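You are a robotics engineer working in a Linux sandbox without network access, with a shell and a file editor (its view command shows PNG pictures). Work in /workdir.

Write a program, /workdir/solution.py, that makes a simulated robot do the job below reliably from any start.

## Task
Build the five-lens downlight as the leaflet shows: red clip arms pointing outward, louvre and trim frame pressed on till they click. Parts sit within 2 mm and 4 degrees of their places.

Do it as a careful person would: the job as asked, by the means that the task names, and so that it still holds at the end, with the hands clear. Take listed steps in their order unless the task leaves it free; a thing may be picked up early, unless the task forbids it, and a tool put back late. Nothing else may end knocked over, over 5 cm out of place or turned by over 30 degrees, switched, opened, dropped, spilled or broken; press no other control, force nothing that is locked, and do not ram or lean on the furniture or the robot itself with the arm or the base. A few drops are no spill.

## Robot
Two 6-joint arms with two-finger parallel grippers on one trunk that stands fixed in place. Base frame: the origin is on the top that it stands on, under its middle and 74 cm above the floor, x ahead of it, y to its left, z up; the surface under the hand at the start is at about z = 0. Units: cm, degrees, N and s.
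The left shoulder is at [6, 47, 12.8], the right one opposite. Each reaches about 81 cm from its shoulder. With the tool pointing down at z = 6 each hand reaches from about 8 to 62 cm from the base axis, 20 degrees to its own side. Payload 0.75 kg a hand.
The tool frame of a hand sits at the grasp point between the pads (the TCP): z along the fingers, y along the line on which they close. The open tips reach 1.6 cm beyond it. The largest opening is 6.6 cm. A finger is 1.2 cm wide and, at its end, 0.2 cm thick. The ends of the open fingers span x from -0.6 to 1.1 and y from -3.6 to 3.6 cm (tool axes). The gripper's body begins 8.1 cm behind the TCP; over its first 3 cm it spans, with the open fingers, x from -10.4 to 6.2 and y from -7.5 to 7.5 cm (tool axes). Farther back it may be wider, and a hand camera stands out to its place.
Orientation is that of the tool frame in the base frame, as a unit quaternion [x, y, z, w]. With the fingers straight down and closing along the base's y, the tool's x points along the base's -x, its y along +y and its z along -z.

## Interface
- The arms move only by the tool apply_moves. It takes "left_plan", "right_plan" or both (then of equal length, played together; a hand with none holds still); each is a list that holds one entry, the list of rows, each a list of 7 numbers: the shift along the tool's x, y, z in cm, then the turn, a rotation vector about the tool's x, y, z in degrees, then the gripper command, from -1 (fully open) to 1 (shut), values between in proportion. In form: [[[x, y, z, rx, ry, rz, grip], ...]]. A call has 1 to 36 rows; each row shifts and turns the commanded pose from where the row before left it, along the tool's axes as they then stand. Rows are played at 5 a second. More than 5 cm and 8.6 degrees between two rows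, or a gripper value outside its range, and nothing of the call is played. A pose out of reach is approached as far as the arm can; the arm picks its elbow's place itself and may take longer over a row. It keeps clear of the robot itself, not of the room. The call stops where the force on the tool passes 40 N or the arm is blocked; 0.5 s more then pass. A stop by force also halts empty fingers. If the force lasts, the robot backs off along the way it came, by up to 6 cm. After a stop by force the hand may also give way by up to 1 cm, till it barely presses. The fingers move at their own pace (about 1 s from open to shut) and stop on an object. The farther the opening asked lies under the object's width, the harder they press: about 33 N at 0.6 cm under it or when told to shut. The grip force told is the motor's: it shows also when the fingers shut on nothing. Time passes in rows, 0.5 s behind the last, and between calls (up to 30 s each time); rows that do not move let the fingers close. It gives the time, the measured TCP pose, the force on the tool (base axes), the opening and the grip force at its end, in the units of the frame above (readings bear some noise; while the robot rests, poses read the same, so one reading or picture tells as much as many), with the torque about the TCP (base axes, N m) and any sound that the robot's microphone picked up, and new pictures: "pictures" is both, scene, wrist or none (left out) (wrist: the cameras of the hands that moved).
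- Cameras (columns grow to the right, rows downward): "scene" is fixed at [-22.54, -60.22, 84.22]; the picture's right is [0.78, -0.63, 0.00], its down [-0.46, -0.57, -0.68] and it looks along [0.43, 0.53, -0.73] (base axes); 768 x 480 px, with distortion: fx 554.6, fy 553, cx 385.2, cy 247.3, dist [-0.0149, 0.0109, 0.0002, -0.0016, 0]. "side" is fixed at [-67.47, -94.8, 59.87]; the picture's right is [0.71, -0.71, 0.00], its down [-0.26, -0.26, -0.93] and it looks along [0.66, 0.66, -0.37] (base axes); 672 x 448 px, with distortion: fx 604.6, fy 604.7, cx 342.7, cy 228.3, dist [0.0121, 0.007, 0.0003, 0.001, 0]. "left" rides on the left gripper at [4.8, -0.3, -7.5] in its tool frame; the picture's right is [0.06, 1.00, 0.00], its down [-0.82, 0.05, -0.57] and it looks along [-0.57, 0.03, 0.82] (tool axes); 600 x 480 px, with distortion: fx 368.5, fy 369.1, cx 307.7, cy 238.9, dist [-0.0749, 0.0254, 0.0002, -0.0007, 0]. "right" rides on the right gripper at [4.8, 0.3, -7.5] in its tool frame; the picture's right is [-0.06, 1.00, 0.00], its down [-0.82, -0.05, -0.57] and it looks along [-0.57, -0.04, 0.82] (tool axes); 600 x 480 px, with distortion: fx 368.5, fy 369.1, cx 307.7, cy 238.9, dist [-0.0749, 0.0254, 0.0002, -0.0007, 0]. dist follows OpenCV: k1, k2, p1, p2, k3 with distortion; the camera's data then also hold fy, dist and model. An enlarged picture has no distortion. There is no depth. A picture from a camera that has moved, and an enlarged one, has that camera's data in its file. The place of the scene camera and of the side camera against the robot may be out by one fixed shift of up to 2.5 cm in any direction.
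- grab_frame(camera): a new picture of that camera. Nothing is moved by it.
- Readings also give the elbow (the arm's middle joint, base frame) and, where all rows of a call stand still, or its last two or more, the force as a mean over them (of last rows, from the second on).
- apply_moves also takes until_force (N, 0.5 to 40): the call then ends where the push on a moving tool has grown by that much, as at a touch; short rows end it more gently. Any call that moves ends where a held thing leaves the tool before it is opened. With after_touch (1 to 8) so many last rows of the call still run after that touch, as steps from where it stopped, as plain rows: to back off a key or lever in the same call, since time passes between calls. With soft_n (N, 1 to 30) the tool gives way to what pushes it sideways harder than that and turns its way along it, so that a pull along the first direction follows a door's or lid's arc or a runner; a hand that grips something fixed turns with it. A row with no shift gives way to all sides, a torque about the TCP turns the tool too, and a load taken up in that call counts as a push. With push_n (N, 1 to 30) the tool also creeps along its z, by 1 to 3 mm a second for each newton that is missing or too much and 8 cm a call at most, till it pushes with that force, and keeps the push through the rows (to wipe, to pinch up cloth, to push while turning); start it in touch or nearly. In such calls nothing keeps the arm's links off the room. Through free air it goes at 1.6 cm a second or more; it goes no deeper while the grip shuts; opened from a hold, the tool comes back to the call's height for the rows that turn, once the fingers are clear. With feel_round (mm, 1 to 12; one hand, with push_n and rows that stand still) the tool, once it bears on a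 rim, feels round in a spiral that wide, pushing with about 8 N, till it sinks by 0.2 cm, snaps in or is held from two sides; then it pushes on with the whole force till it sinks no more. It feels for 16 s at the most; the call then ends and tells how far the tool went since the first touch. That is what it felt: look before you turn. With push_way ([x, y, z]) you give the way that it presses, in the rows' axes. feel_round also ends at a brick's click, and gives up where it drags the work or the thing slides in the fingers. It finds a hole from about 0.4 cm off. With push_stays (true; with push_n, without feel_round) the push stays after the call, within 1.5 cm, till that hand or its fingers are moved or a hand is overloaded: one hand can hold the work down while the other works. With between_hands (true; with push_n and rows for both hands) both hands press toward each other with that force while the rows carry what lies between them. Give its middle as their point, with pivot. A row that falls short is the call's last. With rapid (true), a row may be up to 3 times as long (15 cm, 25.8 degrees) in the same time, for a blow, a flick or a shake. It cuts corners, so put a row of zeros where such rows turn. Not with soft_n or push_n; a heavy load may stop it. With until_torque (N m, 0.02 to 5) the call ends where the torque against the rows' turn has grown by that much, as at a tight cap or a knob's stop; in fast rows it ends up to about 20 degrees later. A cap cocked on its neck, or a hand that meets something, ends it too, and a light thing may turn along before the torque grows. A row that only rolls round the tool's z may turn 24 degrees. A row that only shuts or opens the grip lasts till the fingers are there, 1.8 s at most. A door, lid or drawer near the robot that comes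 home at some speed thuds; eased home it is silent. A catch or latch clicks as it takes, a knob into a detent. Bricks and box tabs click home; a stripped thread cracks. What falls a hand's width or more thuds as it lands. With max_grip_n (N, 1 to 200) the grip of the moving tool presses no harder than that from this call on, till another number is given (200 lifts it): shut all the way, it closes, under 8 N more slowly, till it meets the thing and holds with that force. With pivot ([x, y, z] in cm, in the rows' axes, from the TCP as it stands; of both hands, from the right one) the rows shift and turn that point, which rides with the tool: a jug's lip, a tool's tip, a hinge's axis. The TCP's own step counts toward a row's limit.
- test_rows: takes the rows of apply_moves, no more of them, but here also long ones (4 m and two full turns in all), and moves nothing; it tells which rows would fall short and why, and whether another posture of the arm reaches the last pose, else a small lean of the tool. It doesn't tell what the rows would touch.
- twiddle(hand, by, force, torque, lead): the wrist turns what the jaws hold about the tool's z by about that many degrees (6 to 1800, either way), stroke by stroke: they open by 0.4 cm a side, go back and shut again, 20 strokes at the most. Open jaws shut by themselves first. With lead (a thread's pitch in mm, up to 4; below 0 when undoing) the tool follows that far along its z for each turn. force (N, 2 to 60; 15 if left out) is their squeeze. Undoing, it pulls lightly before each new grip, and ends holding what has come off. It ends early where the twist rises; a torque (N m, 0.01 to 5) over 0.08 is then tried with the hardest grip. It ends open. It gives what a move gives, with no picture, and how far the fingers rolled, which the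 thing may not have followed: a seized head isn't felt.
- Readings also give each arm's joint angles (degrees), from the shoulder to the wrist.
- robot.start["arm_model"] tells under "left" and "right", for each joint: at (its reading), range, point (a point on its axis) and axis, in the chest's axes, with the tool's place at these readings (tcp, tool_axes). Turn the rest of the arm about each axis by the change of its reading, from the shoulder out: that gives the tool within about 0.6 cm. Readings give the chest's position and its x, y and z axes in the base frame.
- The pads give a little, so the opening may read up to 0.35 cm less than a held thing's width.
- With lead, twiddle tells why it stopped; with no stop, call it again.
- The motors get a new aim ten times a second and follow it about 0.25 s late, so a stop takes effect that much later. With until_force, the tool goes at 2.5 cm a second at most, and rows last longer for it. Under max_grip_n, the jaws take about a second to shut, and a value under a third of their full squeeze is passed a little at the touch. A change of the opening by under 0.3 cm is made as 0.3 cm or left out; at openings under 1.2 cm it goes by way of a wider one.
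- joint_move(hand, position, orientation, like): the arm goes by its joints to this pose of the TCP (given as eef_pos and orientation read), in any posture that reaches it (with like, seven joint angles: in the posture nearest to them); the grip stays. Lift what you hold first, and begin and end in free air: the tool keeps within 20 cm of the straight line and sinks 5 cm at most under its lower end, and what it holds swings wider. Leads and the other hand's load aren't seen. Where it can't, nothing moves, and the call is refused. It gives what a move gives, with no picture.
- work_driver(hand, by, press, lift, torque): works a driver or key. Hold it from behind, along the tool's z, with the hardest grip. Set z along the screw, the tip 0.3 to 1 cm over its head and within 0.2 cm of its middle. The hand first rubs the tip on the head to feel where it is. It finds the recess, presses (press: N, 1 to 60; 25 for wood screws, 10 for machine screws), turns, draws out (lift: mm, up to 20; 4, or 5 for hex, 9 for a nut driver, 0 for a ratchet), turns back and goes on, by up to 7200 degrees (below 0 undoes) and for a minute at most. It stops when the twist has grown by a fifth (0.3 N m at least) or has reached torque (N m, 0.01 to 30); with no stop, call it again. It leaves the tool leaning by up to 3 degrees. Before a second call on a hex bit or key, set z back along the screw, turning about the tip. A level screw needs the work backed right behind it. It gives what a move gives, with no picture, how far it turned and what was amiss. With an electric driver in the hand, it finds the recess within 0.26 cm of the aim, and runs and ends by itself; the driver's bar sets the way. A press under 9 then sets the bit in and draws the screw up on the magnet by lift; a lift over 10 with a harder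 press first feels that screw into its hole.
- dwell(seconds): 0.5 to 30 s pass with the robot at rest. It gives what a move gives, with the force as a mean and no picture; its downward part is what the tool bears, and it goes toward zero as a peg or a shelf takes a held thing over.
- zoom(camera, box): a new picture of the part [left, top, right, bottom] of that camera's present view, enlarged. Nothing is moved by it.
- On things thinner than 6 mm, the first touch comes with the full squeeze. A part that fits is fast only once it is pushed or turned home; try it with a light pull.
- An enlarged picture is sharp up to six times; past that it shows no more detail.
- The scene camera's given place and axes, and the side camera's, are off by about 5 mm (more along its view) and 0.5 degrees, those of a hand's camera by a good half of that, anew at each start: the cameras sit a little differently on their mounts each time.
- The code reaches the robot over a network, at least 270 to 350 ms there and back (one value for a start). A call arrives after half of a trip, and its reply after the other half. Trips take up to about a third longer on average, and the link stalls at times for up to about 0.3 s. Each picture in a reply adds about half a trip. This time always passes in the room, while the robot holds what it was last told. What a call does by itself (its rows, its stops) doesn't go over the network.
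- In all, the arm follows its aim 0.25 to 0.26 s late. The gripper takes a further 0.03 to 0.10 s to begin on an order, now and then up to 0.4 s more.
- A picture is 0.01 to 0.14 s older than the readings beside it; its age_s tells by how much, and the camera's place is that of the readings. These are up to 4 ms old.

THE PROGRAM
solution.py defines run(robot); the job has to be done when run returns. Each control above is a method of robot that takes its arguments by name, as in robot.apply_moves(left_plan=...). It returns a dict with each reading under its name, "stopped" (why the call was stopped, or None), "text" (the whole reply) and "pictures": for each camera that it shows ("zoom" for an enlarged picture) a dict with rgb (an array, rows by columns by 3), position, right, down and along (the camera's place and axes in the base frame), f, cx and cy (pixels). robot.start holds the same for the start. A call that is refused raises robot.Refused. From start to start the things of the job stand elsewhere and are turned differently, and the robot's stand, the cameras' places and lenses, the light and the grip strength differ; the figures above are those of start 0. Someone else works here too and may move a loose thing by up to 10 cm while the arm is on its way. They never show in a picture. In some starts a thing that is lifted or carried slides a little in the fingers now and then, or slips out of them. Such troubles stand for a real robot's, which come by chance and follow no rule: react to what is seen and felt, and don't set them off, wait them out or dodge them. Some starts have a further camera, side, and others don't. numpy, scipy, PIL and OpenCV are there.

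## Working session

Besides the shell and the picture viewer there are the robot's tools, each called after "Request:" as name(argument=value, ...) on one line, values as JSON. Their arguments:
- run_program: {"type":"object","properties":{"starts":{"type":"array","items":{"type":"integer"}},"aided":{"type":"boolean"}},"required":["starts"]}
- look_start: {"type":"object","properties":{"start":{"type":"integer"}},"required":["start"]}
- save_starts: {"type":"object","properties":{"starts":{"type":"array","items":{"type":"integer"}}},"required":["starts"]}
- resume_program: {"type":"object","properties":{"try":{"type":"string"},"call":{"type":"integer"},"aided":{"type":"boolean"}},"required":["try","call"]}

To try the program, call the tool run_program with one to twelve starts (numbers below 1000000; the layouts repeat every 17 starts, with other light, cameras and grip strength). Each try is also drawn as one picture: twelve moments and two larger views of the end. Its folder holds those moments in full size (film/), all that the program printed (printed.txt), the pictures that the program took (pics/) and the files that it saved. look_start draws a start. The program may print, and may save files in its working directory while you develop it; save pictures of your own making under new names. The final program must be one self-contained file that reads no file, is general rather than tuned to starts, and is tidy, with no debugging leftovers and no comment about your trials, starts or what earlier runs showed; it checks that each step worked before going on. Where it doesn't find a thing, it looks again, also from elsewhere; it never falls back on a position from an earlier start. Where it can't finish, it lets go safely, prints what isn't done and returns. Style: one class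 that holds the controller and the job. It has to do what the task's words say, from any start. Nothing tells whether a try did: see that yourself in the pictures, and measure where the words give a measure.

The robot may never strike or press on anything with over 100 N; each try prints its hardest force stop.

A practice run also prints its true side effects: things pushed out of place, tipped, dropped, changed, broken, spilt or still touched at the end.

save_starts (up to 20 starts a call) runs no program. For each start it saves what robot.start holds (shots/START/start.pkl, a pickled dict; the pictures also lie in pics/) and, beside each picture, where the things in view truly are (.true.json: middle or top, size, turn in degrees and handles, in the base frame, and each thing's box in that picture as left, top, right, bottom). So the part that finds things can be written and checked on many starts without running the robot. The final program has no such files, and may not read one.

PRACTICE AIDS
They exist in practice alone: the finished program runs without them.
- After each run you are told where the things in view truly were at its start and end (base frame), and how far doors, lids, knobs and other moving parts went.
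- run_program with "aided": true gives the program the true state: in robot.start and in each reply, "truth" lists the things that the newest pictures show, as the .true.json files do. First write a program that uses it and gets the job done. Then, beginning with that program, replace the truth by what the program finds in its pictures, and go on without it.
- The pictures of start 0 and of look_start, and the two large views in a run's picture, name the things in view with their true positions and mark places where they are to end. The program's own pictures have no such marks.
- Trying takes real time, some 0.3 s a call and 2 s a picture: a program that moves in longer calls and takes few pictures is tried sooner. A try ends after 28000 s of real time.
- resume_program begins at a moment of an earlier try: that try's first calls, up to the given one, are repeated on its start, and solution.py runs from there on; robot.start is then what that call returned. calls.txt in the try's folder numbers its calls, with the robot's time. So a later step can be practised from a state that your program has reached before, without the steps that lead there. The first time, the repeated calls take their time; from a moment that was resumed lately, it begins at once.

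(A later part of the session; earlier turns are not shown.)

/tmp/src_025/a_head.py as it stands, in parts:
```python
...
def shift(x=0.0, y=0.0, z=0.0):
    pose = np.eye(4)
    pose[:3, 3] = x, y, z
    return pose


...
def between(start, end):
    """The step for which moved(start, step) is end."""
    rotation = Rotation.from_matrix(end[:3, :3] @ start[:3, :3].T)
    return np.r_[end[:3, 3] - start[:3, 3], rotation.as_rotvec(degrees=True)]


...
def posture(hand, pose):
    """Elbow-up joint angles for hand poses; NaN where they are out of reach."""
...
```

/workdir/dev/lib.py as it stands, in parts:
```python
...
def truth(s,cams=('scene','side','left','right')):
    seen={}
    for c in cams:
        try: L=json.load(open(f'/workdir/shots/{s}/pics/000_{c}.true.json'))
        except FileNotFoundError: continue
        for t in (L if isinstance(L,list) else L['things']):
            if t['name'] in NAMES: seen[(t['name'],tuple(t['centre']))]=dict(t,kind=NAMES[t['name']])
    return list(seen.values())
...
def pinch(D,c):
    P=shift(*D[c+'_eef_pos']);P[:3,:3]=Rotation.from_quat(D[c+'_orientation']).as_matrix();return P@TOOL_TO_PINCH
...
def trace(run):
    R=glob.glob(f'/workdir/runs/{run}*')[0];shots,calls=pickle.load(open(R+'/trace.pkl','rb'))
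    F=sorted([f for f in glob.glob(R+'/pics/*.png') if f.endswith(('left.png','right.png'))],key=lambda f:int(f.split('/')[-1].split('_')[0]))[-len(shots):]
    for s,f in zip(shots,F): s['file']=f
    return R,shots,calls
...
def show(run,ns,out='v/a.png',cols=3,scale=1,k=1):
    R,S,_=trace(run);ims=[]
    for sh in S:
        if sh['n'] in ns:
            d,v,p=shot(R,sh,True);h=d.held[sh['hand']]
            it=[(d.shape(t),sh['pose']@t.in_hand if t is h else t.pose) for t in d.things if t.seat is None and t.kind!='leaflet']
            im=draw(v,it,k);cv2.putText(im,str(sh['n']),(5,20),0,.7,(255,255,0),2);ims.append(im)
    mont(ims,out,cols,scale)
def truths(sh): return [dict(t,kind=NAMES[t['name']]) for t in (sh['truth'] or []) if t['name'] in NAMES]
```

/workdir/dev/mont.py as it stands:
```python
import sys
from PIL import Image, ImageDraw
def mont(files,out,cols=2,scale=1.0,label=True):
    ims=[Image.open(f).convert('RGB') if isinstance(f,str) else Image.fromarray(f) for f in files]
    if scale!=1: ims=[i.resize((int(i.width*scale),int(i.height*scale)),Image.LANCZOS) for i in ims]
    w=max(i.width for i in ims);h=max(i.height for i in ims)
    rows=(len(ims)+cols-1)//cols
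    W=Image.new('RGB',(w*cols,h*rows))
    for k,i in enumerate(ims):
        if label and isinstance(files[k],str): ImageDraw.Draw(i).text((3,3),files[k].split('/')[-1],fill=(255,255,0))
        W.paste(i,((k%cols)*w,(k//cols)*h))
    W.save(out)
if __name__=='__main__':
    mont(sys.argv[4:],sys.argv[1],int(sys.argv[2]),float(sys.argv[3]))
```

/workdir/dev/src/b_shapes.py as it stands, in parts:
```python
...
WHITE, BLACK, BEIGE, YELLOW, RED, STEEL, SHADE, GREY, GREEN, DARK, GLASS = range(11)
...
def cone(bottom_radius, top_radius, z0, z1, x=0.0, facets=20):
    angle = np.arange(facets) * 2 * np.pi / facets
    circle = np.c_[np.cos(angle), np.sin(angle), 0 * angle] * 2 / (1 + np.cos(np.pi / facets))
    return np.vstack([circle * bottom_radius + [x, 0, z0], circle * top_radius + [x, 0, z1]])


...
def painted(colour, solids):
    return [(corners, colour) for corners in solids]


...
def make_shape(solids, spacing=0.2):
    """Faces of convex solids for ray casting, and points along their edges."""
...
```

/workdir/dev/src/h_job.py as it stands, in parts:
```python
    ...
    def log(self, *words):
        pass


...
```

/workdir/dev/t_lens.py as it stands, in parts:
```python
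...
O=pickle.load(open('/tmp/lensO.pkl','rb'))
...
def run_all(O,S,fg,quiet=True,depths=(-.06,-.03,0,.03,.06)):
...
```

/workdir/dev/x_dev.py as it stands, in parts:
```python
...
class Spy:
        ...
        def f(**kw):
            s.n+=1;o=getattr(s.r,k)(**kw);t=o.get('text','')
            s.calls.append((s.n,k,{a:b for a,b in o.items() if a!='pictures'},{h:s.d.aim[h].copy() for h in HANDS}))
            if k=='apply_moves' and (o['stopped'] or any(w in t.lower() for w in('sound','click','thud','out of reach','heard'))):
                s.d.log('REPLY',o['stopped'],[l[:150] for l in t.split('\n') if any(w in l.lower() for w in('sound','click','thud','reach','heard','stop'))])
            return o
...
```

```bash
cd /workdir && cat > dev/t_lower.py <<'E'
exec(open('dev/lib.py').read())
import re
for run in sys.argv[2:]:
    R,S,C=trace(run);L=open(R+'/log.txt').read().split('\n');kind=None;O={n:(o,a) for n,k,o,a in C}
    cnt=0
    for l in L:
        if '== add' in l: kind=l.split()[-1]
        if kind not in sys.argv[1].split(','): continue
        if ' entry ' in l: n0=int(l.split()[0])
        if ' lowered ' in l:
            n1=int(l.split()[0]);sh=[s for s in S if s['n']==n1][0];h=sh['hand']
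            cnt+=1
            if cnt>3: continue
            P0=pinch(O[n0][0],h);q0=posture(h,P0);print(run,kind,h,'q',q0)
            for n in range(n0-3,n1+1):
                o,a=O[n];P=pinch(o,h);q=posture(h,P)
                print('  ',n,'hand',between(P0,P),'dq',q-q0,'daim',a[h]-O[n0][1][h])
E
python3 dev/t_lower.py lens 026_start18 026_start30
```

```text
026_start18 lens left q [-64.62  43.89 -34.83   3.44  83.45  16.96]
   236 hand [-0.24  0.09  1.09  0.55  0.29 -0.14] dq [-0.18 -0.28 -1.57 -0.04  2.47  0.11] daim [ 3.67  2.46 -8.19  0.07  5.13  3.41]
   237 hand [-0.06  0.12  1.19  0.46  0.35  0.11] dq [ 0.05 -0.24 -1.84 -0.14  2.65  0.11] daim [-0.1  -1.68 -1.86 -0.24  2.5  -0.31]
   238 hand [ 0.01 -0.    0.03 -0.16 -0.01 -0.  ] dq [ 0.03 -0.14  0.2  -0.06 -0.21  0.03] daim [ 0.58 -1.85 -2.46 -0.21  2.36 -0.05]
   239 hand [0. 0. 0. 0. 0. 0.] dq [0. 0. 0. 0. 0. 0.] daim [0. 0. 0. 0. 0. 0.]
   240 hand [-0.12  0.12 -0.72  0.48  0.2  -0.22] dq [-0.08  0.39  0.68  0.04 -0.56  0.11] daim [0. 0. 0. 0. 0. 0.]
   241 hand [-0.17  0.2  -1.07  0.57  0.14 -0.47] dq [-0.13  0.38  1.4   0.15 -1.22  0.24] daim [-0.    0.35  0.55  0.   -0.22  0.26]
   242 hand [-0.16  0.2  -1.09  0.57  0.14 -0.47] dq [-0.12  0.4   1.4   0.15 -1.24  0.25] daim [ 0.56  0.75  1.21  0.01 -0.51  0.25]
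026_start18 lens left q [-63.43  42.07 -30.96  -1.37  72.06  19.52]
   280 hand [-0.09 -0.03 -0.18  0.   -0.01 -0.16] dq [-0.1   0.06  0.25 -0.   -0.3   0.07] daim [0.07 0.94 0.2  0.02 0.03 0.25]
   281 hand [ 0.14 -0.02 -0.1  -0.24 -0.09  0.09] dq [ 0.13  0.01  0.2  -0.04 -0.47  0.06] daim [ 0.01  0.56  0.07  0.   -0.07  0.27]
   282 hand [ 0.02 -0.01 -0.03 -0.09  0.08 -0.01] dq [ 0.05  0.02  0.02 -0.12 -0.08  0.08] daim [ 0.64  0.09 -0.01  0.01 -0.08  0.03]
   283 hand [0. 0. 0. 0. 0. 0.] dq [0. 0. 0. 0. 0. 0.] daim [0. 0. 0. 0. 0. 0.]
   284 hand [ 0.01 -0.1  -0.31 -0.18  0.15  0.07] dq [ 0.04  0.29  0.08 -0.23 -0.46  0.03] daim [0. 0. 0. 0. 0. 0.]
   285 hand [-0.1  -0.02 -0.7   0.31  0.18 -0.01] dq [-0.09  0.62  0.19 -0.02 -0.46 -0.07] daim [-0.01  1.31  0.94  0.01 -0.22 -0.03]
   286 hand [-0.14  0.09 -1.13  0.31  0.18 -0.01] dq [-0.08  0.57  1.13 -0.03 -1.34 -0.03] daim [-0.01  1.6   1.1   0.02 -0.44  0.16]
   287 hand [-0.14  0.09 -1.13  0.31  0.18 -0.01] dq [-0.08  0.57  1.13 -0.03 -1.34 -0.03] daim [-0.02  1.93  1.25  0.03 -0.66  0.15]
026_start18 lens left q [-64.03  50.59 -47.37  -1.27  80.64  18.24]
   332 hand [-0.02  0.04  0.15  0.07  0.1   0.24] dq [ 0.01 -0.07 -0.17 -0.03  0.33 -0.24] daim [-0.04 -0.21 -0.77 -0.03  0.28 -0.58]
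   333 hand [-0.02  0.1   0.06  0.24  0.1  -0.  ] dq [ 0.02 -0.02 -0.1   0.02  0.37  0.01] daim [-0.08 -0.16  0.1   0.    0.43 -0.76]
   334 hand [0.   0.   0.01 0.   0.   0.  ] dq [ 0.   -0.   -0.02  0.    0.02 -0.  ] daim [ 0.01 -0.06  0.16  0.    0.23 -0.08]
   335 hand [0. 0. 0. 0. 0. 0.] dq [0. 0. 0. 0. 0. 0.] daim [0. 0. 0. 0. 0. 0.]
   336 hand [-0.05  0.05 -0.43  0.16  0.   -0.16] dq [-0.04  0.04  0.73  0.05 -0.62  0.13] daim [0. 0. 0. 0. 0. 0.]
   337 hand [-0.14  0.34 -0.85  0.8   0.2  -0.32] dq [-0.03 -0.03  1.63  0.14 -0.79  0.3 ] daim [-0.01  0.2   0.53  0.01 -0.19  0.1 ]
   338 hand [-0.11  0.29 -0.95  0.4   0.1  -0.16] dq [-0.   -0.31  2.38  0.06 -1.66  0.19] daim [-0.02  0.4   1.25  0.02 -0.39  0.  ]
   339 hand [-0.13  0.27 -0.99  0.47  0.19 -0.  ] dq [-0.01 -0.13  2.11  0.03 -1.47  0.03] daim [-0.19  0.64  2.09  0.02 -0.89 -0.53]
   340 hand [-0.11  0.13 -1.08 -0.01  0.    0.09] dq [-0.04 -0.29  2.62 -0.   -2.34 -0.08] daim [-0.24  0.87  2.85  0.02 -1.29 -0.56]
   341 hand [-0.13  0.13 -1.08 -0.09  0.08  0.08] dq [-0.02 -0.37  2.78 -0.11 -2.46 -0.04] daim [-0.25  1.03  2.98  0.03 -1.45 -0.55]
   342 hand [-0.16  0.11 -1.08  0.    0.    0.  ] dq [-0.1  -0.3   2.63  0.   -2.34 -0.05] daim [-0.25  1.14  3.44  0.04 -1.56 -0.54]
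   343 hand [-0.17  0.1  -1.06  0.    0.    0.  ] dq [-0.11 -0.29  2.58  0.   -2.29 -0.06] daim [-0.25  1.03  2.98  0.03 -1.45 -0.55]
026_start30 lens left q [-62.85  36.79 -23.26   1.79  77.07  38.67]
   229 hand [ 0.11 -0.12 -0.02 -0.2  -0.31  0.48] dq [-0.03  0.11 -0.16  0.19 -0.25 -0.56] daim [-0.04  0.57  0.17 -0.13 -0.52 -0.45]
   230 hand [-0.15  0.15 -0.08  0.57  0.02  0.01] dq [-0.17  0.04  0.1   0.24  0.39 -0.23] daim [ 0.04 -0.06  0.17 -0.03 -0.1  -0.57]
   231 hand [-0.01  0.01 -0.03  0.    0.    0.  ] dq [-0.   -0.01  0.08  0.   -0.07 -0.01] daim [-0.64 -0.12  0.97 -0.01  0.22 -0.02]
   232 hand [0. 0. 0. 0. 0. 0.] dq [0. 0. 0. 0. 0. 0.] daim [0. 0. 0. 0. 0. 0.]
   233 hand [ 0.03  0.15 -0.28  0.23 -0.11  0.  ] dq [ 0.02  0.03  0.5   0.21 -0.37 -0.04] daim [0. 0. 0. 0. 0. 0.]
   234 hand [-0.1   0.37 -0.77  0.93  0.31  0.09] dq [ 0.03  0.42  0.8   0.15 -0.25 -0.11] daim [ 0.01  1.43  1.09 -0.01 -0.24 -0.1 ]
   235 hand [-0.22  0.21 -1.19  0.86  0.4   0.09] dq [-0.12  0.82  0.91  0.04 -0.78 -0.24] daim [ 0.01  1.65  1.59 -0.02 -0.48 -0.17]
   236 hand [-0.16  0.08 -1.47  0.52  0.27 -0.08] dq [-0.11  1.    1.12  0.01 -1.53 -0.08] daim [-0.59  2.08  1.8  -0.09 -1.03 -0.18]
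   237 hand [-0.16  0.07 -1.49  0.52  0.27 -0.08] dq [-0.12  1.03  1.1   0.01 -1.55 -0.08] daim [ 0.06  2.43  1.94 -0.11 -1.4   0.09]
026_start30 lens left q [-65.11  40.71 -30.03   2.21  78.68  36.65]
   288 hand [ 0.25  0.13  0.14 -0.08  0.09  0.25] dq [ 0.34 -0.11 -0.07 -0.12  0.15  0.12] daim [ 0.13 -0.05  0.69  0.02  0.08 -0.29]
   289 hand [ 0.02  0.17 -0.04  0.25  0.06  0.26] dq [ 0.07 -0.1   0.26  0.06  0.09 -0.19] daim [ 0.58 -0.    0.76  0.02  0.12 -0.52]
   290 hand [ 0.    0.01 -0.01  0.    0.    0.  ] dq [ 0.   -0.02  0.05  0.   -0.03  0.  ] daim [-0.01  0.02  0.8  -0.01  0.13 -0.35]
   291 hand [0. 0. 0. 0. 0. 0.] dq [0. 0. 0. 0. 0. 0.] daim [0. 0. 0. 0. 0. 0.]
   292 hand [ 0.03  0.1  -0.35  0.16 -0.02  0.  ] dq [ 0.04  0.09  0.51  0.09 -0.47  0.01] daim [0. 0. 0. 0. 0. 0.]
   293 hand [-0.16  0.33 -0.96  0.43  0.2   0.01] dq [-0.    0.02  1.83  0.01 -1.38 -0.07] daim [ 0.01  0.36  1.   -0.01 -0.23 -0.04]
   294 hand [-0.16  0.25 -1.1   0.36  0.29  0.01] dq [ 0.    0.24  1.7  -0.1  -1.5  -0.04] daim [ 0.02  0.57  1.51 -0.02 -0.46 -0.05]
   295 hand [-0.08  0.12 -1.3   0.09  0.07  0.  ] dq [-0.01  0.4   1.8  -0.01 -2.09 -0.09] daim [ 0.57  0.83  2.08 -0.01 -1.    0.01]
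   296 hand [-0.08  0.11 -1.32 -0.07  0.09 -0.  ] dq [ 0.01  0.32  1.99 -0.09 -2.34 -0.05] daim [ 0.68  1.07  2.47  0.01 -1.43  0.11]
026_start30 lens left q [ -63.59   38.97  -26.24   -5.9    70.12 -139.71]
   340 hand [ 0.02 -0.15  0.11 -0.27 -0.23 -0.14] dq [-0.07 -0.   -0.19  0.08 -0.15  0.07] daim [ 0.68 -0.13 -0.73 -0.01 -0.18  0.59]
   341 hand [ 0.2  -0.13  0.13 -0.36 -0.28  0.1 ] dq [ 0.09  0.02 -0.26  0.09 -0.21 -0.01] daim [ 0.02  0.02 -0.72 -0.02 -0.22  0.78]
   342 hand [ 0.03 -0.03  0.    0.    0.    0.  ] dq [ 0.01  0.09 -0.17  0.    0.08  0.01] daim [ 0.65  0.01 -0.45  0.   -0.15  0.16]
   343 hand [0. 0. 0. 0. 0. 0.] dq [0. 0. 0. 0. 0. 0.] daim [0. 0. 0. 0. 0. 0.]
   344 hand [-0.09  0.09 -0.37  0.18  0.16  0.15] dq [-0.03  0.09  0.55 -0.06 -0.43 -0.12] daim [0. 0. 0. 0. 0. 0.]
   345 hand [-0.14  0.39 -0.97  1.03  0.55  0.1 ] dq [ 0.06  0.54  0.81 -0.04 -0.18 -0.02] daim [-0.02  1.38  0.33  0.02 -0.22 -0.16]
   346 hand [ 0.06  0.24 -1.41  0.78  0.5   0.11] dq [ 0.2   1.1   0.69 -0.15 -0.85  0.22] daim [ 0.68  1.59  0.88  0.02 -0.52  0.33]
   347 hand [ 0.06  0.23 -1.42  0.78  0.5   0.11] dq [ 0.2   1.12  0.67 -0.15 -0.85  0.21] daim [ 0.71  2.12  1.06 -0.07 -1.33  0.58]
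```

```bash
cd /workdir && python3 -c "
import pstats
p=pstats.Stats('runs/026_start27/prof.bin');p.sort_stats('tottime').print_stats(28);p.sort_stats('cumtime').print_stats(45)" | cut -c1-150 | grep -v '^$'; nproc; python3 -c "import numpy;print(numpy.__version__)"; env | grep -i thread
```

```text
Sat Dec 26 09:10:30 2026    runs/026_start27/prof.bin
         34585984 function calls (34408694 primitive calls) in 2322.617 seconds
   Ordered by: internal time
   List reduced from 625 to 28 due to restriction <28>
   ncalls  tottime  percall  cumtime  percall filename:lineno(function)
     7366 1445.188    0.196 1445.188    0.196 {built-in method select.select}
    52223  221.123    0.004  364.132    0.007 solution.py:314(cast)
   104446  101.042    0.001  101.042    0.001 {method 'reduceat' of 'numpy.ufunc' objects}
   597681   61.318    0.000   61.318    0.000 {method 'reduce' of 'numpy.ufunc' objects}
    15672   45.086    0.003  480.415    0.031 solution.py:487(outline)
   102628   34.792    0.000   55.987    0.001 solution.py:450(project)
     3578   33.623    0.009   74.597    0.021 solution.py:944(clearance)
     6585   28.885    0.004  261.600    0.040 solution.py:575(align)
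     3303   24.651    0.007  103.937    0.031 solution.py:955(arm_room)
    68993   17.529    0.000   17.529    0.000 {method 'argmax' of 'numpy.ndarray' objects}
     9051   14.032    0.002   31.320    0.003 solution.py:532(edge_offsets)
     6524   10.107    0.002   10.107    0.002 {built-in method numpy._core._multiarray_umath.c_einsum}
   147134    8.992    0.000   11.142    0.000 solution.py:62(carry)
     1704    8.076    0.005  347.026    0.204 solution.py:550(fit)
     1868    8.017    0.004    8.017    0.004 {built-in method numpy.ascontiguousarray}
   174105    7.683    0.000   42.718    0.000 solution.py:649(table_map)
    18447    7.216    0.000   17.673    0.001 solution.py:51(between)
    10320    6.587    0.001   16.718    0.002 solution.py:116(posture)
       61    6.287    0.103   10.083    0.165 solution.py:616(colour_classes)
      123    5.693    0.046   15.646    0.127 solution.py:272(make_shape)
     9051    5.215    0.001    5.215    0.001 {remap}
      212    4.738    0.022   18.120    0.085 solution.py:436(make_view)
Sat Dec 26 09:10:30 2026    runs/026_start27/prof.bin
         34585984 function calls (34408694 primitive calls) in 2322.617 seconds
   Ordered by: cumulative time
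   List reduced from 625 to 45 due to restriction <45>
   ncalls  tottime  percall  cumtime  percall filename:lineno(function)
        1    0.001    0.001 2322.618 2322.618 solution.py:1894(build)
       16    0.000    0.000 2313.479  144.592 solution.py:1877(persist)
       12    0.000    0.000 1626.875  135.573 solution.py:1850(next_step)
       11    0.004    0.000 1519.679  138.153 solution.py:1941(add2)
       11    0.009    0.001 1519.658  138.151 solution.py:1822(add)
      822    0.113    0.000 1455.796    1.771 solution.py:1924(f)
     7366 1445.188    0.196 1445.188    0.196 {built-in method select.select}
      741    0.173    0.000 1209.774    1.633 solution.py:863(play)
       11    0.012    0.001  820.912   74.628 solution.py:1643(place)
       14    0.012    0.001  616.978   44.070 solution.py:1505(pick)
      545    0.092    0.000  573.082    1.052 solution.py:602(locate)
       12    0.015    0.001  531.541   44.295 solution.py:1800(fetch)
    15672   45.086    0.003  480.415    0.031 solution.py:487(outline)
       65    0.017    0.000  404.486    6.223 solution.py:1031(travel)
       83    0.018    0.000  395.034    4.759 solution.py:927(reach)
        1    0.001    0.001  389.179  389.179 solution.py:1758(set_up_body)
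      335    0.052    0.000  369.694    1.104 solution.py:908(nudge)
    52223  221.123    0.004  364.132    0.007 solution.py:314(cast)
       11    0.020    0.002  354.073   32.188 solution.py:1623(line_up)
     1704    8.076    0.005  347.026    0.204 solution.py:550(fit)
       25    0.050    0.002  322.341   12.894 solution.py:1143(take_stock)
       14    0.092    0.007  308.633   22.045 solution.py:1482(approach)
        1    0.078    0.078  297.425  297.425 solution.py:1309(survey)
      126    0.049    0.000  272.249    2.161 solution.py:897(glide)
200626/134959    1.365    0.000  262.882    0.002 {built-in method builtins.sorted}
     7130    0.307    0.000  261.907    0.037 solution.py:604(<genexpr>)
     6585   28.885    0.004  261.600    0.040 solution.py:575(align)
       79    0.010    0.000  245.283    3.105 solution.py:1022(passable)
       97    0.051    0.001  237.818    2.452 solution.py:915(settle)
      150    0.044    0.000  234.923    1.566 solution.py:1945(grab2)
      150    0.005    0.000  234.642    1.564 solution.py:1058(grab)
       78    0.111    0.001  187.783    2.407 solution.py:1221(check_hold)
       26    0.002    0.000  178.266    6.856 solution.py:1267(face)
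      125    0.048    0.000  169.557    1.356 solution.py:738(find_long)
       12    0.006    0.000  154.332   12.861 solution.py:1719(inspect)
       29    0.026    0.001  149.102    5.141 solution.py:1544(lower)
        3    0.031    0.010  147.235   49.078 solution.py:1602(set_down)
22094/21912    0.094    0.000  137.213    0.006 {built-in method builtins.any}
       52    0.001    0.000  136.920    2.633 solution.py:1274(<genexpr>)
       69    0.015    0.000  117.209    1.699 solution.py:1212(track)
     3212    1.307    0.000  114.562    0.036 solution.py:1324(pose_costs)
        2    0.046    0.023  109.527   54.764 solution.py:1403(choose_site)
2
2.3.5
```

```bash
cd /workdir && python3 -c "
exec(open('dev/lib.py').read())
show('026_start26',[218,221,224])"; sed -n 56,75p runs/026_start26/log.txt
```

```text
231 572s judge carrier 0.11 0.98 [-0.16 -0.01 -0.24  1.49  0.85 -0.46]
236 587s fetch carrier right 44.9 [10.15 -8.66 -0.07]
239 599s   track carrier 0.95 [-0.   -0.16  0.04 -0.22  0.19 -0.16]
240 599s grasp [ -4.41   0.     0.29   0.   -10.     0.  ]
244 608s   track carrier 0.94 [-0.05 -0.   -0.01 -0.   -0.02 -0.09]
246 611s   track carrier 0.92 [-0.01  0.02 -0.04 -0.02  0.42  0.09]
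254 622s   hold 0.42 0.85 [ 0.03 -0.06 -0.03 -0.4   0.12 -1.34]
254 622s in hand [ -4.21  -0.04   0.21   0.52 -10.55   1.3 ] 2.64
257 629s   hold 0.82 0.82 [ 0.    0.   -0.   -0.    0.    0.01]
268 649s fetch carrier left 3.6 [18.97 -5.98 -0.07]
274 661s grasp [-0.09  0.    0.29  0.   10.    0.  ]
279 676s   track carrier 0.97 [-0.05 -0.03  0.    0.01  0.21 -0.04]
282 680s   track carrier 0.94 [-0.    0.02  0.   -0.09 -0.01 -0.06]
289 691s   hold 0.82 0.88 [-0.04 -0.02  0.   -0.35  0.14 -0.34]
289 691s in hand [-0.21  0.02  0.14  0.32 10.04  0.37] 2.57
292 696s   hold 0.85 0.85 [ 0.   -0.   -0.   -0.   -0.01  0.01]
292 696s   track body 0.66 [ 0.09  0.07  0.17 -0.07 -0.85  0.3 ]
294 700s   hold 0.87 0.87 [ 0.    0.    0.   -0.   -0.01  0.03]
294 700s   track body 0.62 [-0.04 -0.13 -0.32  0.44 -0.49  0.4 ]
296 704s   hold 0.85 0.85 [ 0. -0.  0. -0.  0.  0.]
```

View /workdir/v/a.png

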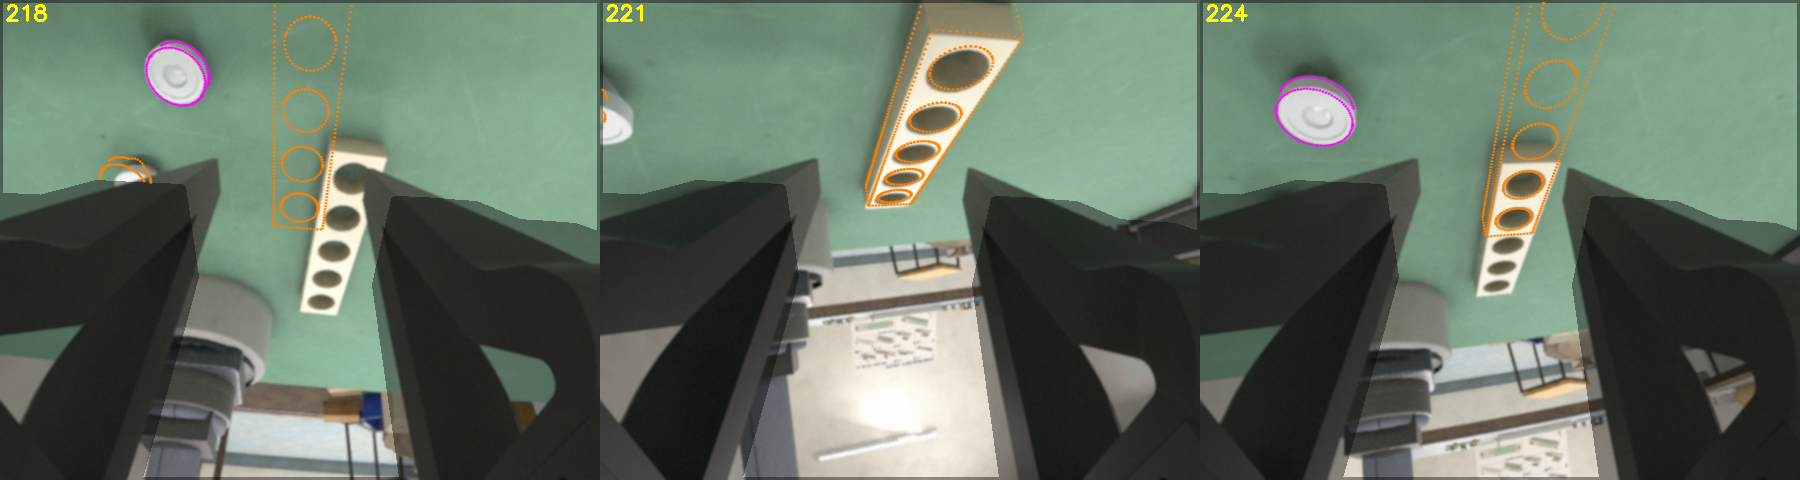

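```bash
cd /workdir && ls -la /tmp/lensO.pkl && cat > dev/t_b.py <<'E'
exec(open('dev/t_lens.py').read())
for k,h in ((1,1.6),(.97,1.6),(.95,1.6)):
    S=make_shape(painted(GLASS,[cone(1.19*k,1.18*k,.98,h),cone(.47,.95,0,.98)]),.1)
    print('k',k,h);o=run_all(O[::2],S,lambda g:max(g,2.4)+.08)
    print('held rel z',np.percentile([x[5][2] for x in o if x[0]=='held'],[5,25,50,75,95]),'gap',np.median([x[8] for x in o if x[0]=='held']))
E
time python3 dev/t_b.py; python3 - <<'E'
exec(open('/workdir/dev/lib.py').read())
print([t for t in truth(0) if t['kind']=='lens'][0])
E
```

```text
-rw-r--r-- 1 agent agent 304761769 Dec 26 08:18 /tmp/lensO.pkl
k 1 1.6
table 31 support [0.7  0.8  0.86] margin [0.19 0.39 0.84] conv 0.9096774193548388
held 90 support [0.53 0.61 0.65] margin [0.06 0.2  0.6 ] conv 0.8466666666666667
z [-0.27 -0.09 -0.    0.09  0.26]
held jumps [0.05 0.13 0.21 0.26] 54
held rel z [0.17 0.53 0.76 0.87 0.98] gap 2.23
k 0.97 1.6
table 31 support [0.7  0.79 0.84] margin [0.17 0.32 0.4 ] conv 0.8000000000000002
held 90 support [0.55 0.61 0.65] margin [0.06 0.15 0.25] conv 0.7488888888888888
z [-0.19 -0.09  0.06  0.23  0.3 ]
held jumps [0.06 0.13 0.2  0.25] 54
held rel z [-0.04  0.32  0.53  0.63  0.72] gap 2.23
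k 0.95 1.6
table 31 support [0.7  0.79 0.83] margin [0.16 0.29 0.38] conv 0.6774193548387097
held 90 support [0.55 0.62 0.65] margin [0.1  0.17 0.24] conv 0.6577777777777777
z [-0.2  -0.06  0.06  0.23  0.32]
held jumps [0.06 0.13 0.19 0.27] 54
held rel z [-0.18  0.16  0.36  0.45  0.53] gap 2.23
{'name': 'cone lens', 'centre': [33.3, 24.7, 0.8], 'size': [2.4, 2.4, 1.6], 'yaw': -153.0, 'tilt': 0, 'foot_top_z': [0.0, 1.6], 'kind': 'lens'}
real	1m11.762s
user	1m10.086s
sys	0m1.631s
```

```bash
cd /workdir && cat > dev/t_c.py <<'E'
exec(open('dev/lib.py').read())
for run in sys.argv[1:]:
    R,S,C=trace(run);row=[];last=None
    for i,(s,nx) in enumerate(zip(S,S[1:])):
        T=truths(s);h=[t for t in nx['things'] if t['held']];h0=[t for t in s['things'] if t['held']]
        if h0 and h0[0]['kind']=='lens':
            if not row:
                # last table sight
                p=S[i-1];tl=min([t for t in s['things'] if t['kind']=='lens' and t['held']],key=lambda t:0)['pose'];TT=[t for t in truths(p) if t['kind']=='lens'];tt=min(TT,key=lambda t:norm(np.array(t['centre'][:2])-tl[:2,3]))
                row.append('table %.2f ih0 %.2f |'%(tt['centre'][2]-.8-tl[2,3],inv(h0[0]['in_hand'])[2,3]))
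            ih=(h or h0)[0]['in_hand'];P=s['pose']@ih@shift(z=.8);L=[t for t in T if t['kind']=='lens']
            if L:
                t=min(L,key=lambda t:norm(t['centre']-P[:3,3]));b=[x for x in T if x['kind']=='body'];bb=[x for x in nx['things'] if x['kind']=='body'][0]
                row.append('%.2f(ih %.2f%s)'%(t['centre'][2]-P[2,3],inv(ih)[2,3],' b %.2f'%(b[0]['centre'][2]-1.4-bb['pose'][2,3]) if b and len(row)>1 else ''))
        elif row: print(run[-2:],s['n'],*row);row=[]
E
python3 dev/t_c.py 026_start18 026_start26 026_start27 026_start29 026_start30
```

```text
18 248 table 0.20 ih0 0.68 | 0.39(ih 0.83) 0.42(ih 0.72 b 0.17) 0.35(ih 0.72 b 0.13) 0.26(ih 0.65 b 0.14) 0.27(ih 0.65 b 0.14) 0.27(ih 0.65 b 0.14)
18 293 table -0.12 ih0 0.53 | -0.05(ih 0.55) 0.44(ih 0.55 b 0.09) 0.37(ih 0.55 b 0.10) 0.33(ih 0.56 b 0.09) 0.39(ih 0.56 b 0.09) 0.42(ih 0.56 b 0.09)
18 349 table -0.02 ih0 0.80 | 0.16(ih 0.98) 0.48(ih 0.81 b 0.09) 0.45(ih 0.81 b 0.08) 0.31(ih 0.81 b 0.07) 0.49(ih 0.89 b 0.07) 0.45(ih 0.89 b 0.07)
26 71 table -0.07 ih0 0.27 | 0.04(ih 0.30) 0.06(ih 0.30 b 0.10)
26 361 table 0.10 ih0 0.65 | 0.23(ih 0.83) 0.08(ih 0.69 b -0.27) 0.07(ih 0.65 b -0.20) 0.02(ih 0.65 b -0.22) 0.06(ih 0.65 b -0.22) 0.03(ih 0.65 b -0.22)
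26 420 table 0.12 ih0 0.49 | 0.20(ih 0.52) 0.15(ih 0.52 b -0.03) 0.14(ih 0.52 b -0.05) 0.20(ih 0.52 b -0.05) 0.38(ih 0.76 b -0.05) 0.45(ih 0.76 b -0.05) 0.44(ih 0.76 b -0.05)
26 469 table 0.08 ih0 0.61 | 0.11(ih 0.66) 0.20(ih 0.66 b -0.02) 0.18(ih 0.66 b -0.03) 0.14(ih 0.66 b -0.03) 0.13(ih 0.66 b -0.03) 0.17(ih 0.66 b -0.03)
26 511 table 0.08 ih0 0.68 | 0.13(ih 0.75) 0.24(ih 0.75 b -0.00) 0.19(ih 0.76 b -0.01) 0.23(ih 0.71 b -0.01) 0.18(ih 0.77 b -0.01) 0.19(ih 0.77 b -0.01)
26 586 table -0.10 ih0 0.54 | -0.01(ih 0.68) 0.24(ih 0.84 b -0.21) 0.16(ih 0.84 b -0.19) 0.18(ih 0.84 b -0.18) 0.18(ih 0.84 b -0.18) 0.21(ih 0.84 b -0.18)
27 72 table 0.27 ih0 0.19 | 0.32(ih 0.24) 0.19(ih 0.24 b -0.11)
27 268 table 0.12 ih0 0.74 | 0.28(ih 0.77) 0.29(ih 0.77 b -0.21) 0.32(ih 0.77 b -0.13) 0.30(ih 0.77 b 0.07) 0.35(ih 0.77 b 0.07) 0.29(ih 0.77 b 0.07)
27 332 table 0.02 ih0 0.60 | 0.21(ih 0.75) 0.01(ih 0.64 b -0.18) -0.05(ih 0.64 b -0.17) -0.01(ih 0.64 b -0.25) 0.14(ih 0.81 b -0.25) 0.13(ih 0.81 b -0.25) 0.15(ih 0.81 b -0.25)
27 380 table -0.03 ih0 0.63 | 0.02(ih 0.63) -0.04(ih 0.63 b -0.13) -0.01(ih 0.63 b -0.10) -0.13(ih 0.63 b -0.11) -0.10(ih 0.63 b -0.11) -0.14(ih 0.63 b -0.11)
27 426 table -0.10 ih0 0.49 | -0.14(ih 0.51) 0.05(ih 0.51 b -0.16) 0.01(ih 0.51 b -0.16) -0.02(ih 0.51 b -0.19) 0.01(ih 0.51 b -0.19) -0.02(ih 0.51 b -0.19)
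27 478 table -0.06 ih0 0.75 | 0.19(ih 1.04) -0.03(ih 0.78 b -0.14) 0.07(ih 0.78 b -0.03) 0.43(ih 1.15 b -0.09) 0.26(ih 1.01 b -0.09) 0.22(ih 1.01 b -0.09) 0.29(ih 1.01 b -0.09)
29 299 table 0.20 ih0 0.28 | 0.25(ih 0.30) 0.23(ih 0.30 b 0.15)
29 340 table 0.17 ih0 0.64 | 0.21(ih 0.63) 0.14(ih 0.66 b 0.01) 0.14(ih 0.66 b 0.05) 0.26(ih 0.66 b 0.12) 0.22(ih 0.66 b 0.12) 0.22(ih 0.66 b 0.12)
29 384 table 0.01 ih0 0.40 | 0.25(ih 0.67) 0.18(ih 0.67 b -0.16)
29 434 table 0.15 ih0 0.60 | 0.21(ih 0.63) 0.15(ih 0.63 b -0.07) 0.12(ih 0.63 b 0.07) 0.19(ih 0.63 b 0.02) 0.10(ih 0.63 b 0.02) 0.16(ih 0.63 b 0.02)
29 495 table 0.16 ih0 0.51 | 0.31(ih 0.68) 0.25(ih 0.53 b 0.08) 0.27(ih 0.53 b 0.06) 0.19(ih 0.53 b 0.03) 0.37(ih 0.70 b 0.03) 0.35(ih 0.70 b 0.03) 0.40(ih 0.70 b 0.03)
29 540 table 0.13 ih0 0.57 | 0.15(ih 0.61) 0.06(ih 0.61 b -0.08)
29 579 table 0.17 ih0 0.50 | 0.31(ih 0.62) 0.32(ih 0.62 b 0.09)
29 632 table 0.18 ih0 0.45 | 0.20(ih 0.48) 0.31(ih 0.43 b 0.11) 0.23(ih 0.43 b 0.10) 0.14(ih 0.43 b 0.05) 0.45(ih 0.64 b 0.05) 0.29(ih 0.56 b 0.05) 0.33(ih 0.56 b 0.05)
29 692 table 0.10 ih0 0.68 | 0.20(ih 0.80) 0.12(ih 0.67 b -0.09) 0.09(ih 0.67 b 0.05) 0.08(ih 0.67 b -0.01) 0.36(ih 0.88 b -0.01) 0.35(ih 0.88 b -0.01) 0.37(ih 0.88 b -0.01)
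30 243 table -0.10 ih0 0.79 | -0.02(ih 0.86) 0.06(ih 0.80 b -0.05) 0.13(ih 0.80 b -0.03) 0.02(ih 0.80 b -0.05) 0.28(ih 1.01 b -0.05) 0.26(ih 1.01 b -0.05) 0.25(ih 1.01 b -0.05)
30 302 table -0.01 ih0 0.57 | 0.07(ih 0.61) 0.05(ih 0.76 b -0.05) 0.05(ih 0.76 b 0.00) 0.01(ih 0.75 b -0.07) 0.28(ih 0.96 b -0.07) 0.24(ih 0.96 b -0.07) 0.26(ih 0.96 b -0.07)
30 353 table -0.16 ih0 0.62 | 0.24(ih 0.98) 0.13(ih 0.98 b -0.12) 0.16(ih 0.98 b -0.11) 0.18(ih 0.98 b -0.13) 0.20(ih 1.01 b -0.13) 0.21(ih 1.01 b -0.13)
30 403 table 0.10 ih0 0.71 | 0.10(ih 0.73) 0.08(ih 0.74 b -0.17) -0.00(ih 0.74 b -0.15) 0.11(ih 0.74 b -0.16) 0.16(ih 0.88 b -0.16) 0.20(ih 0.88 b -0.16)
30 455 table -0.37 ih0 0.71 | 0.09(ih 0.84) 0.21(ih 0.84 b 0.03) 0.15(ih 0.84 b -0.01) 0.16(ih 0.84 b -0.02) 0.14(ih 0.84 b -0.02) 0.12(ih 0.84 b -0.02)
```

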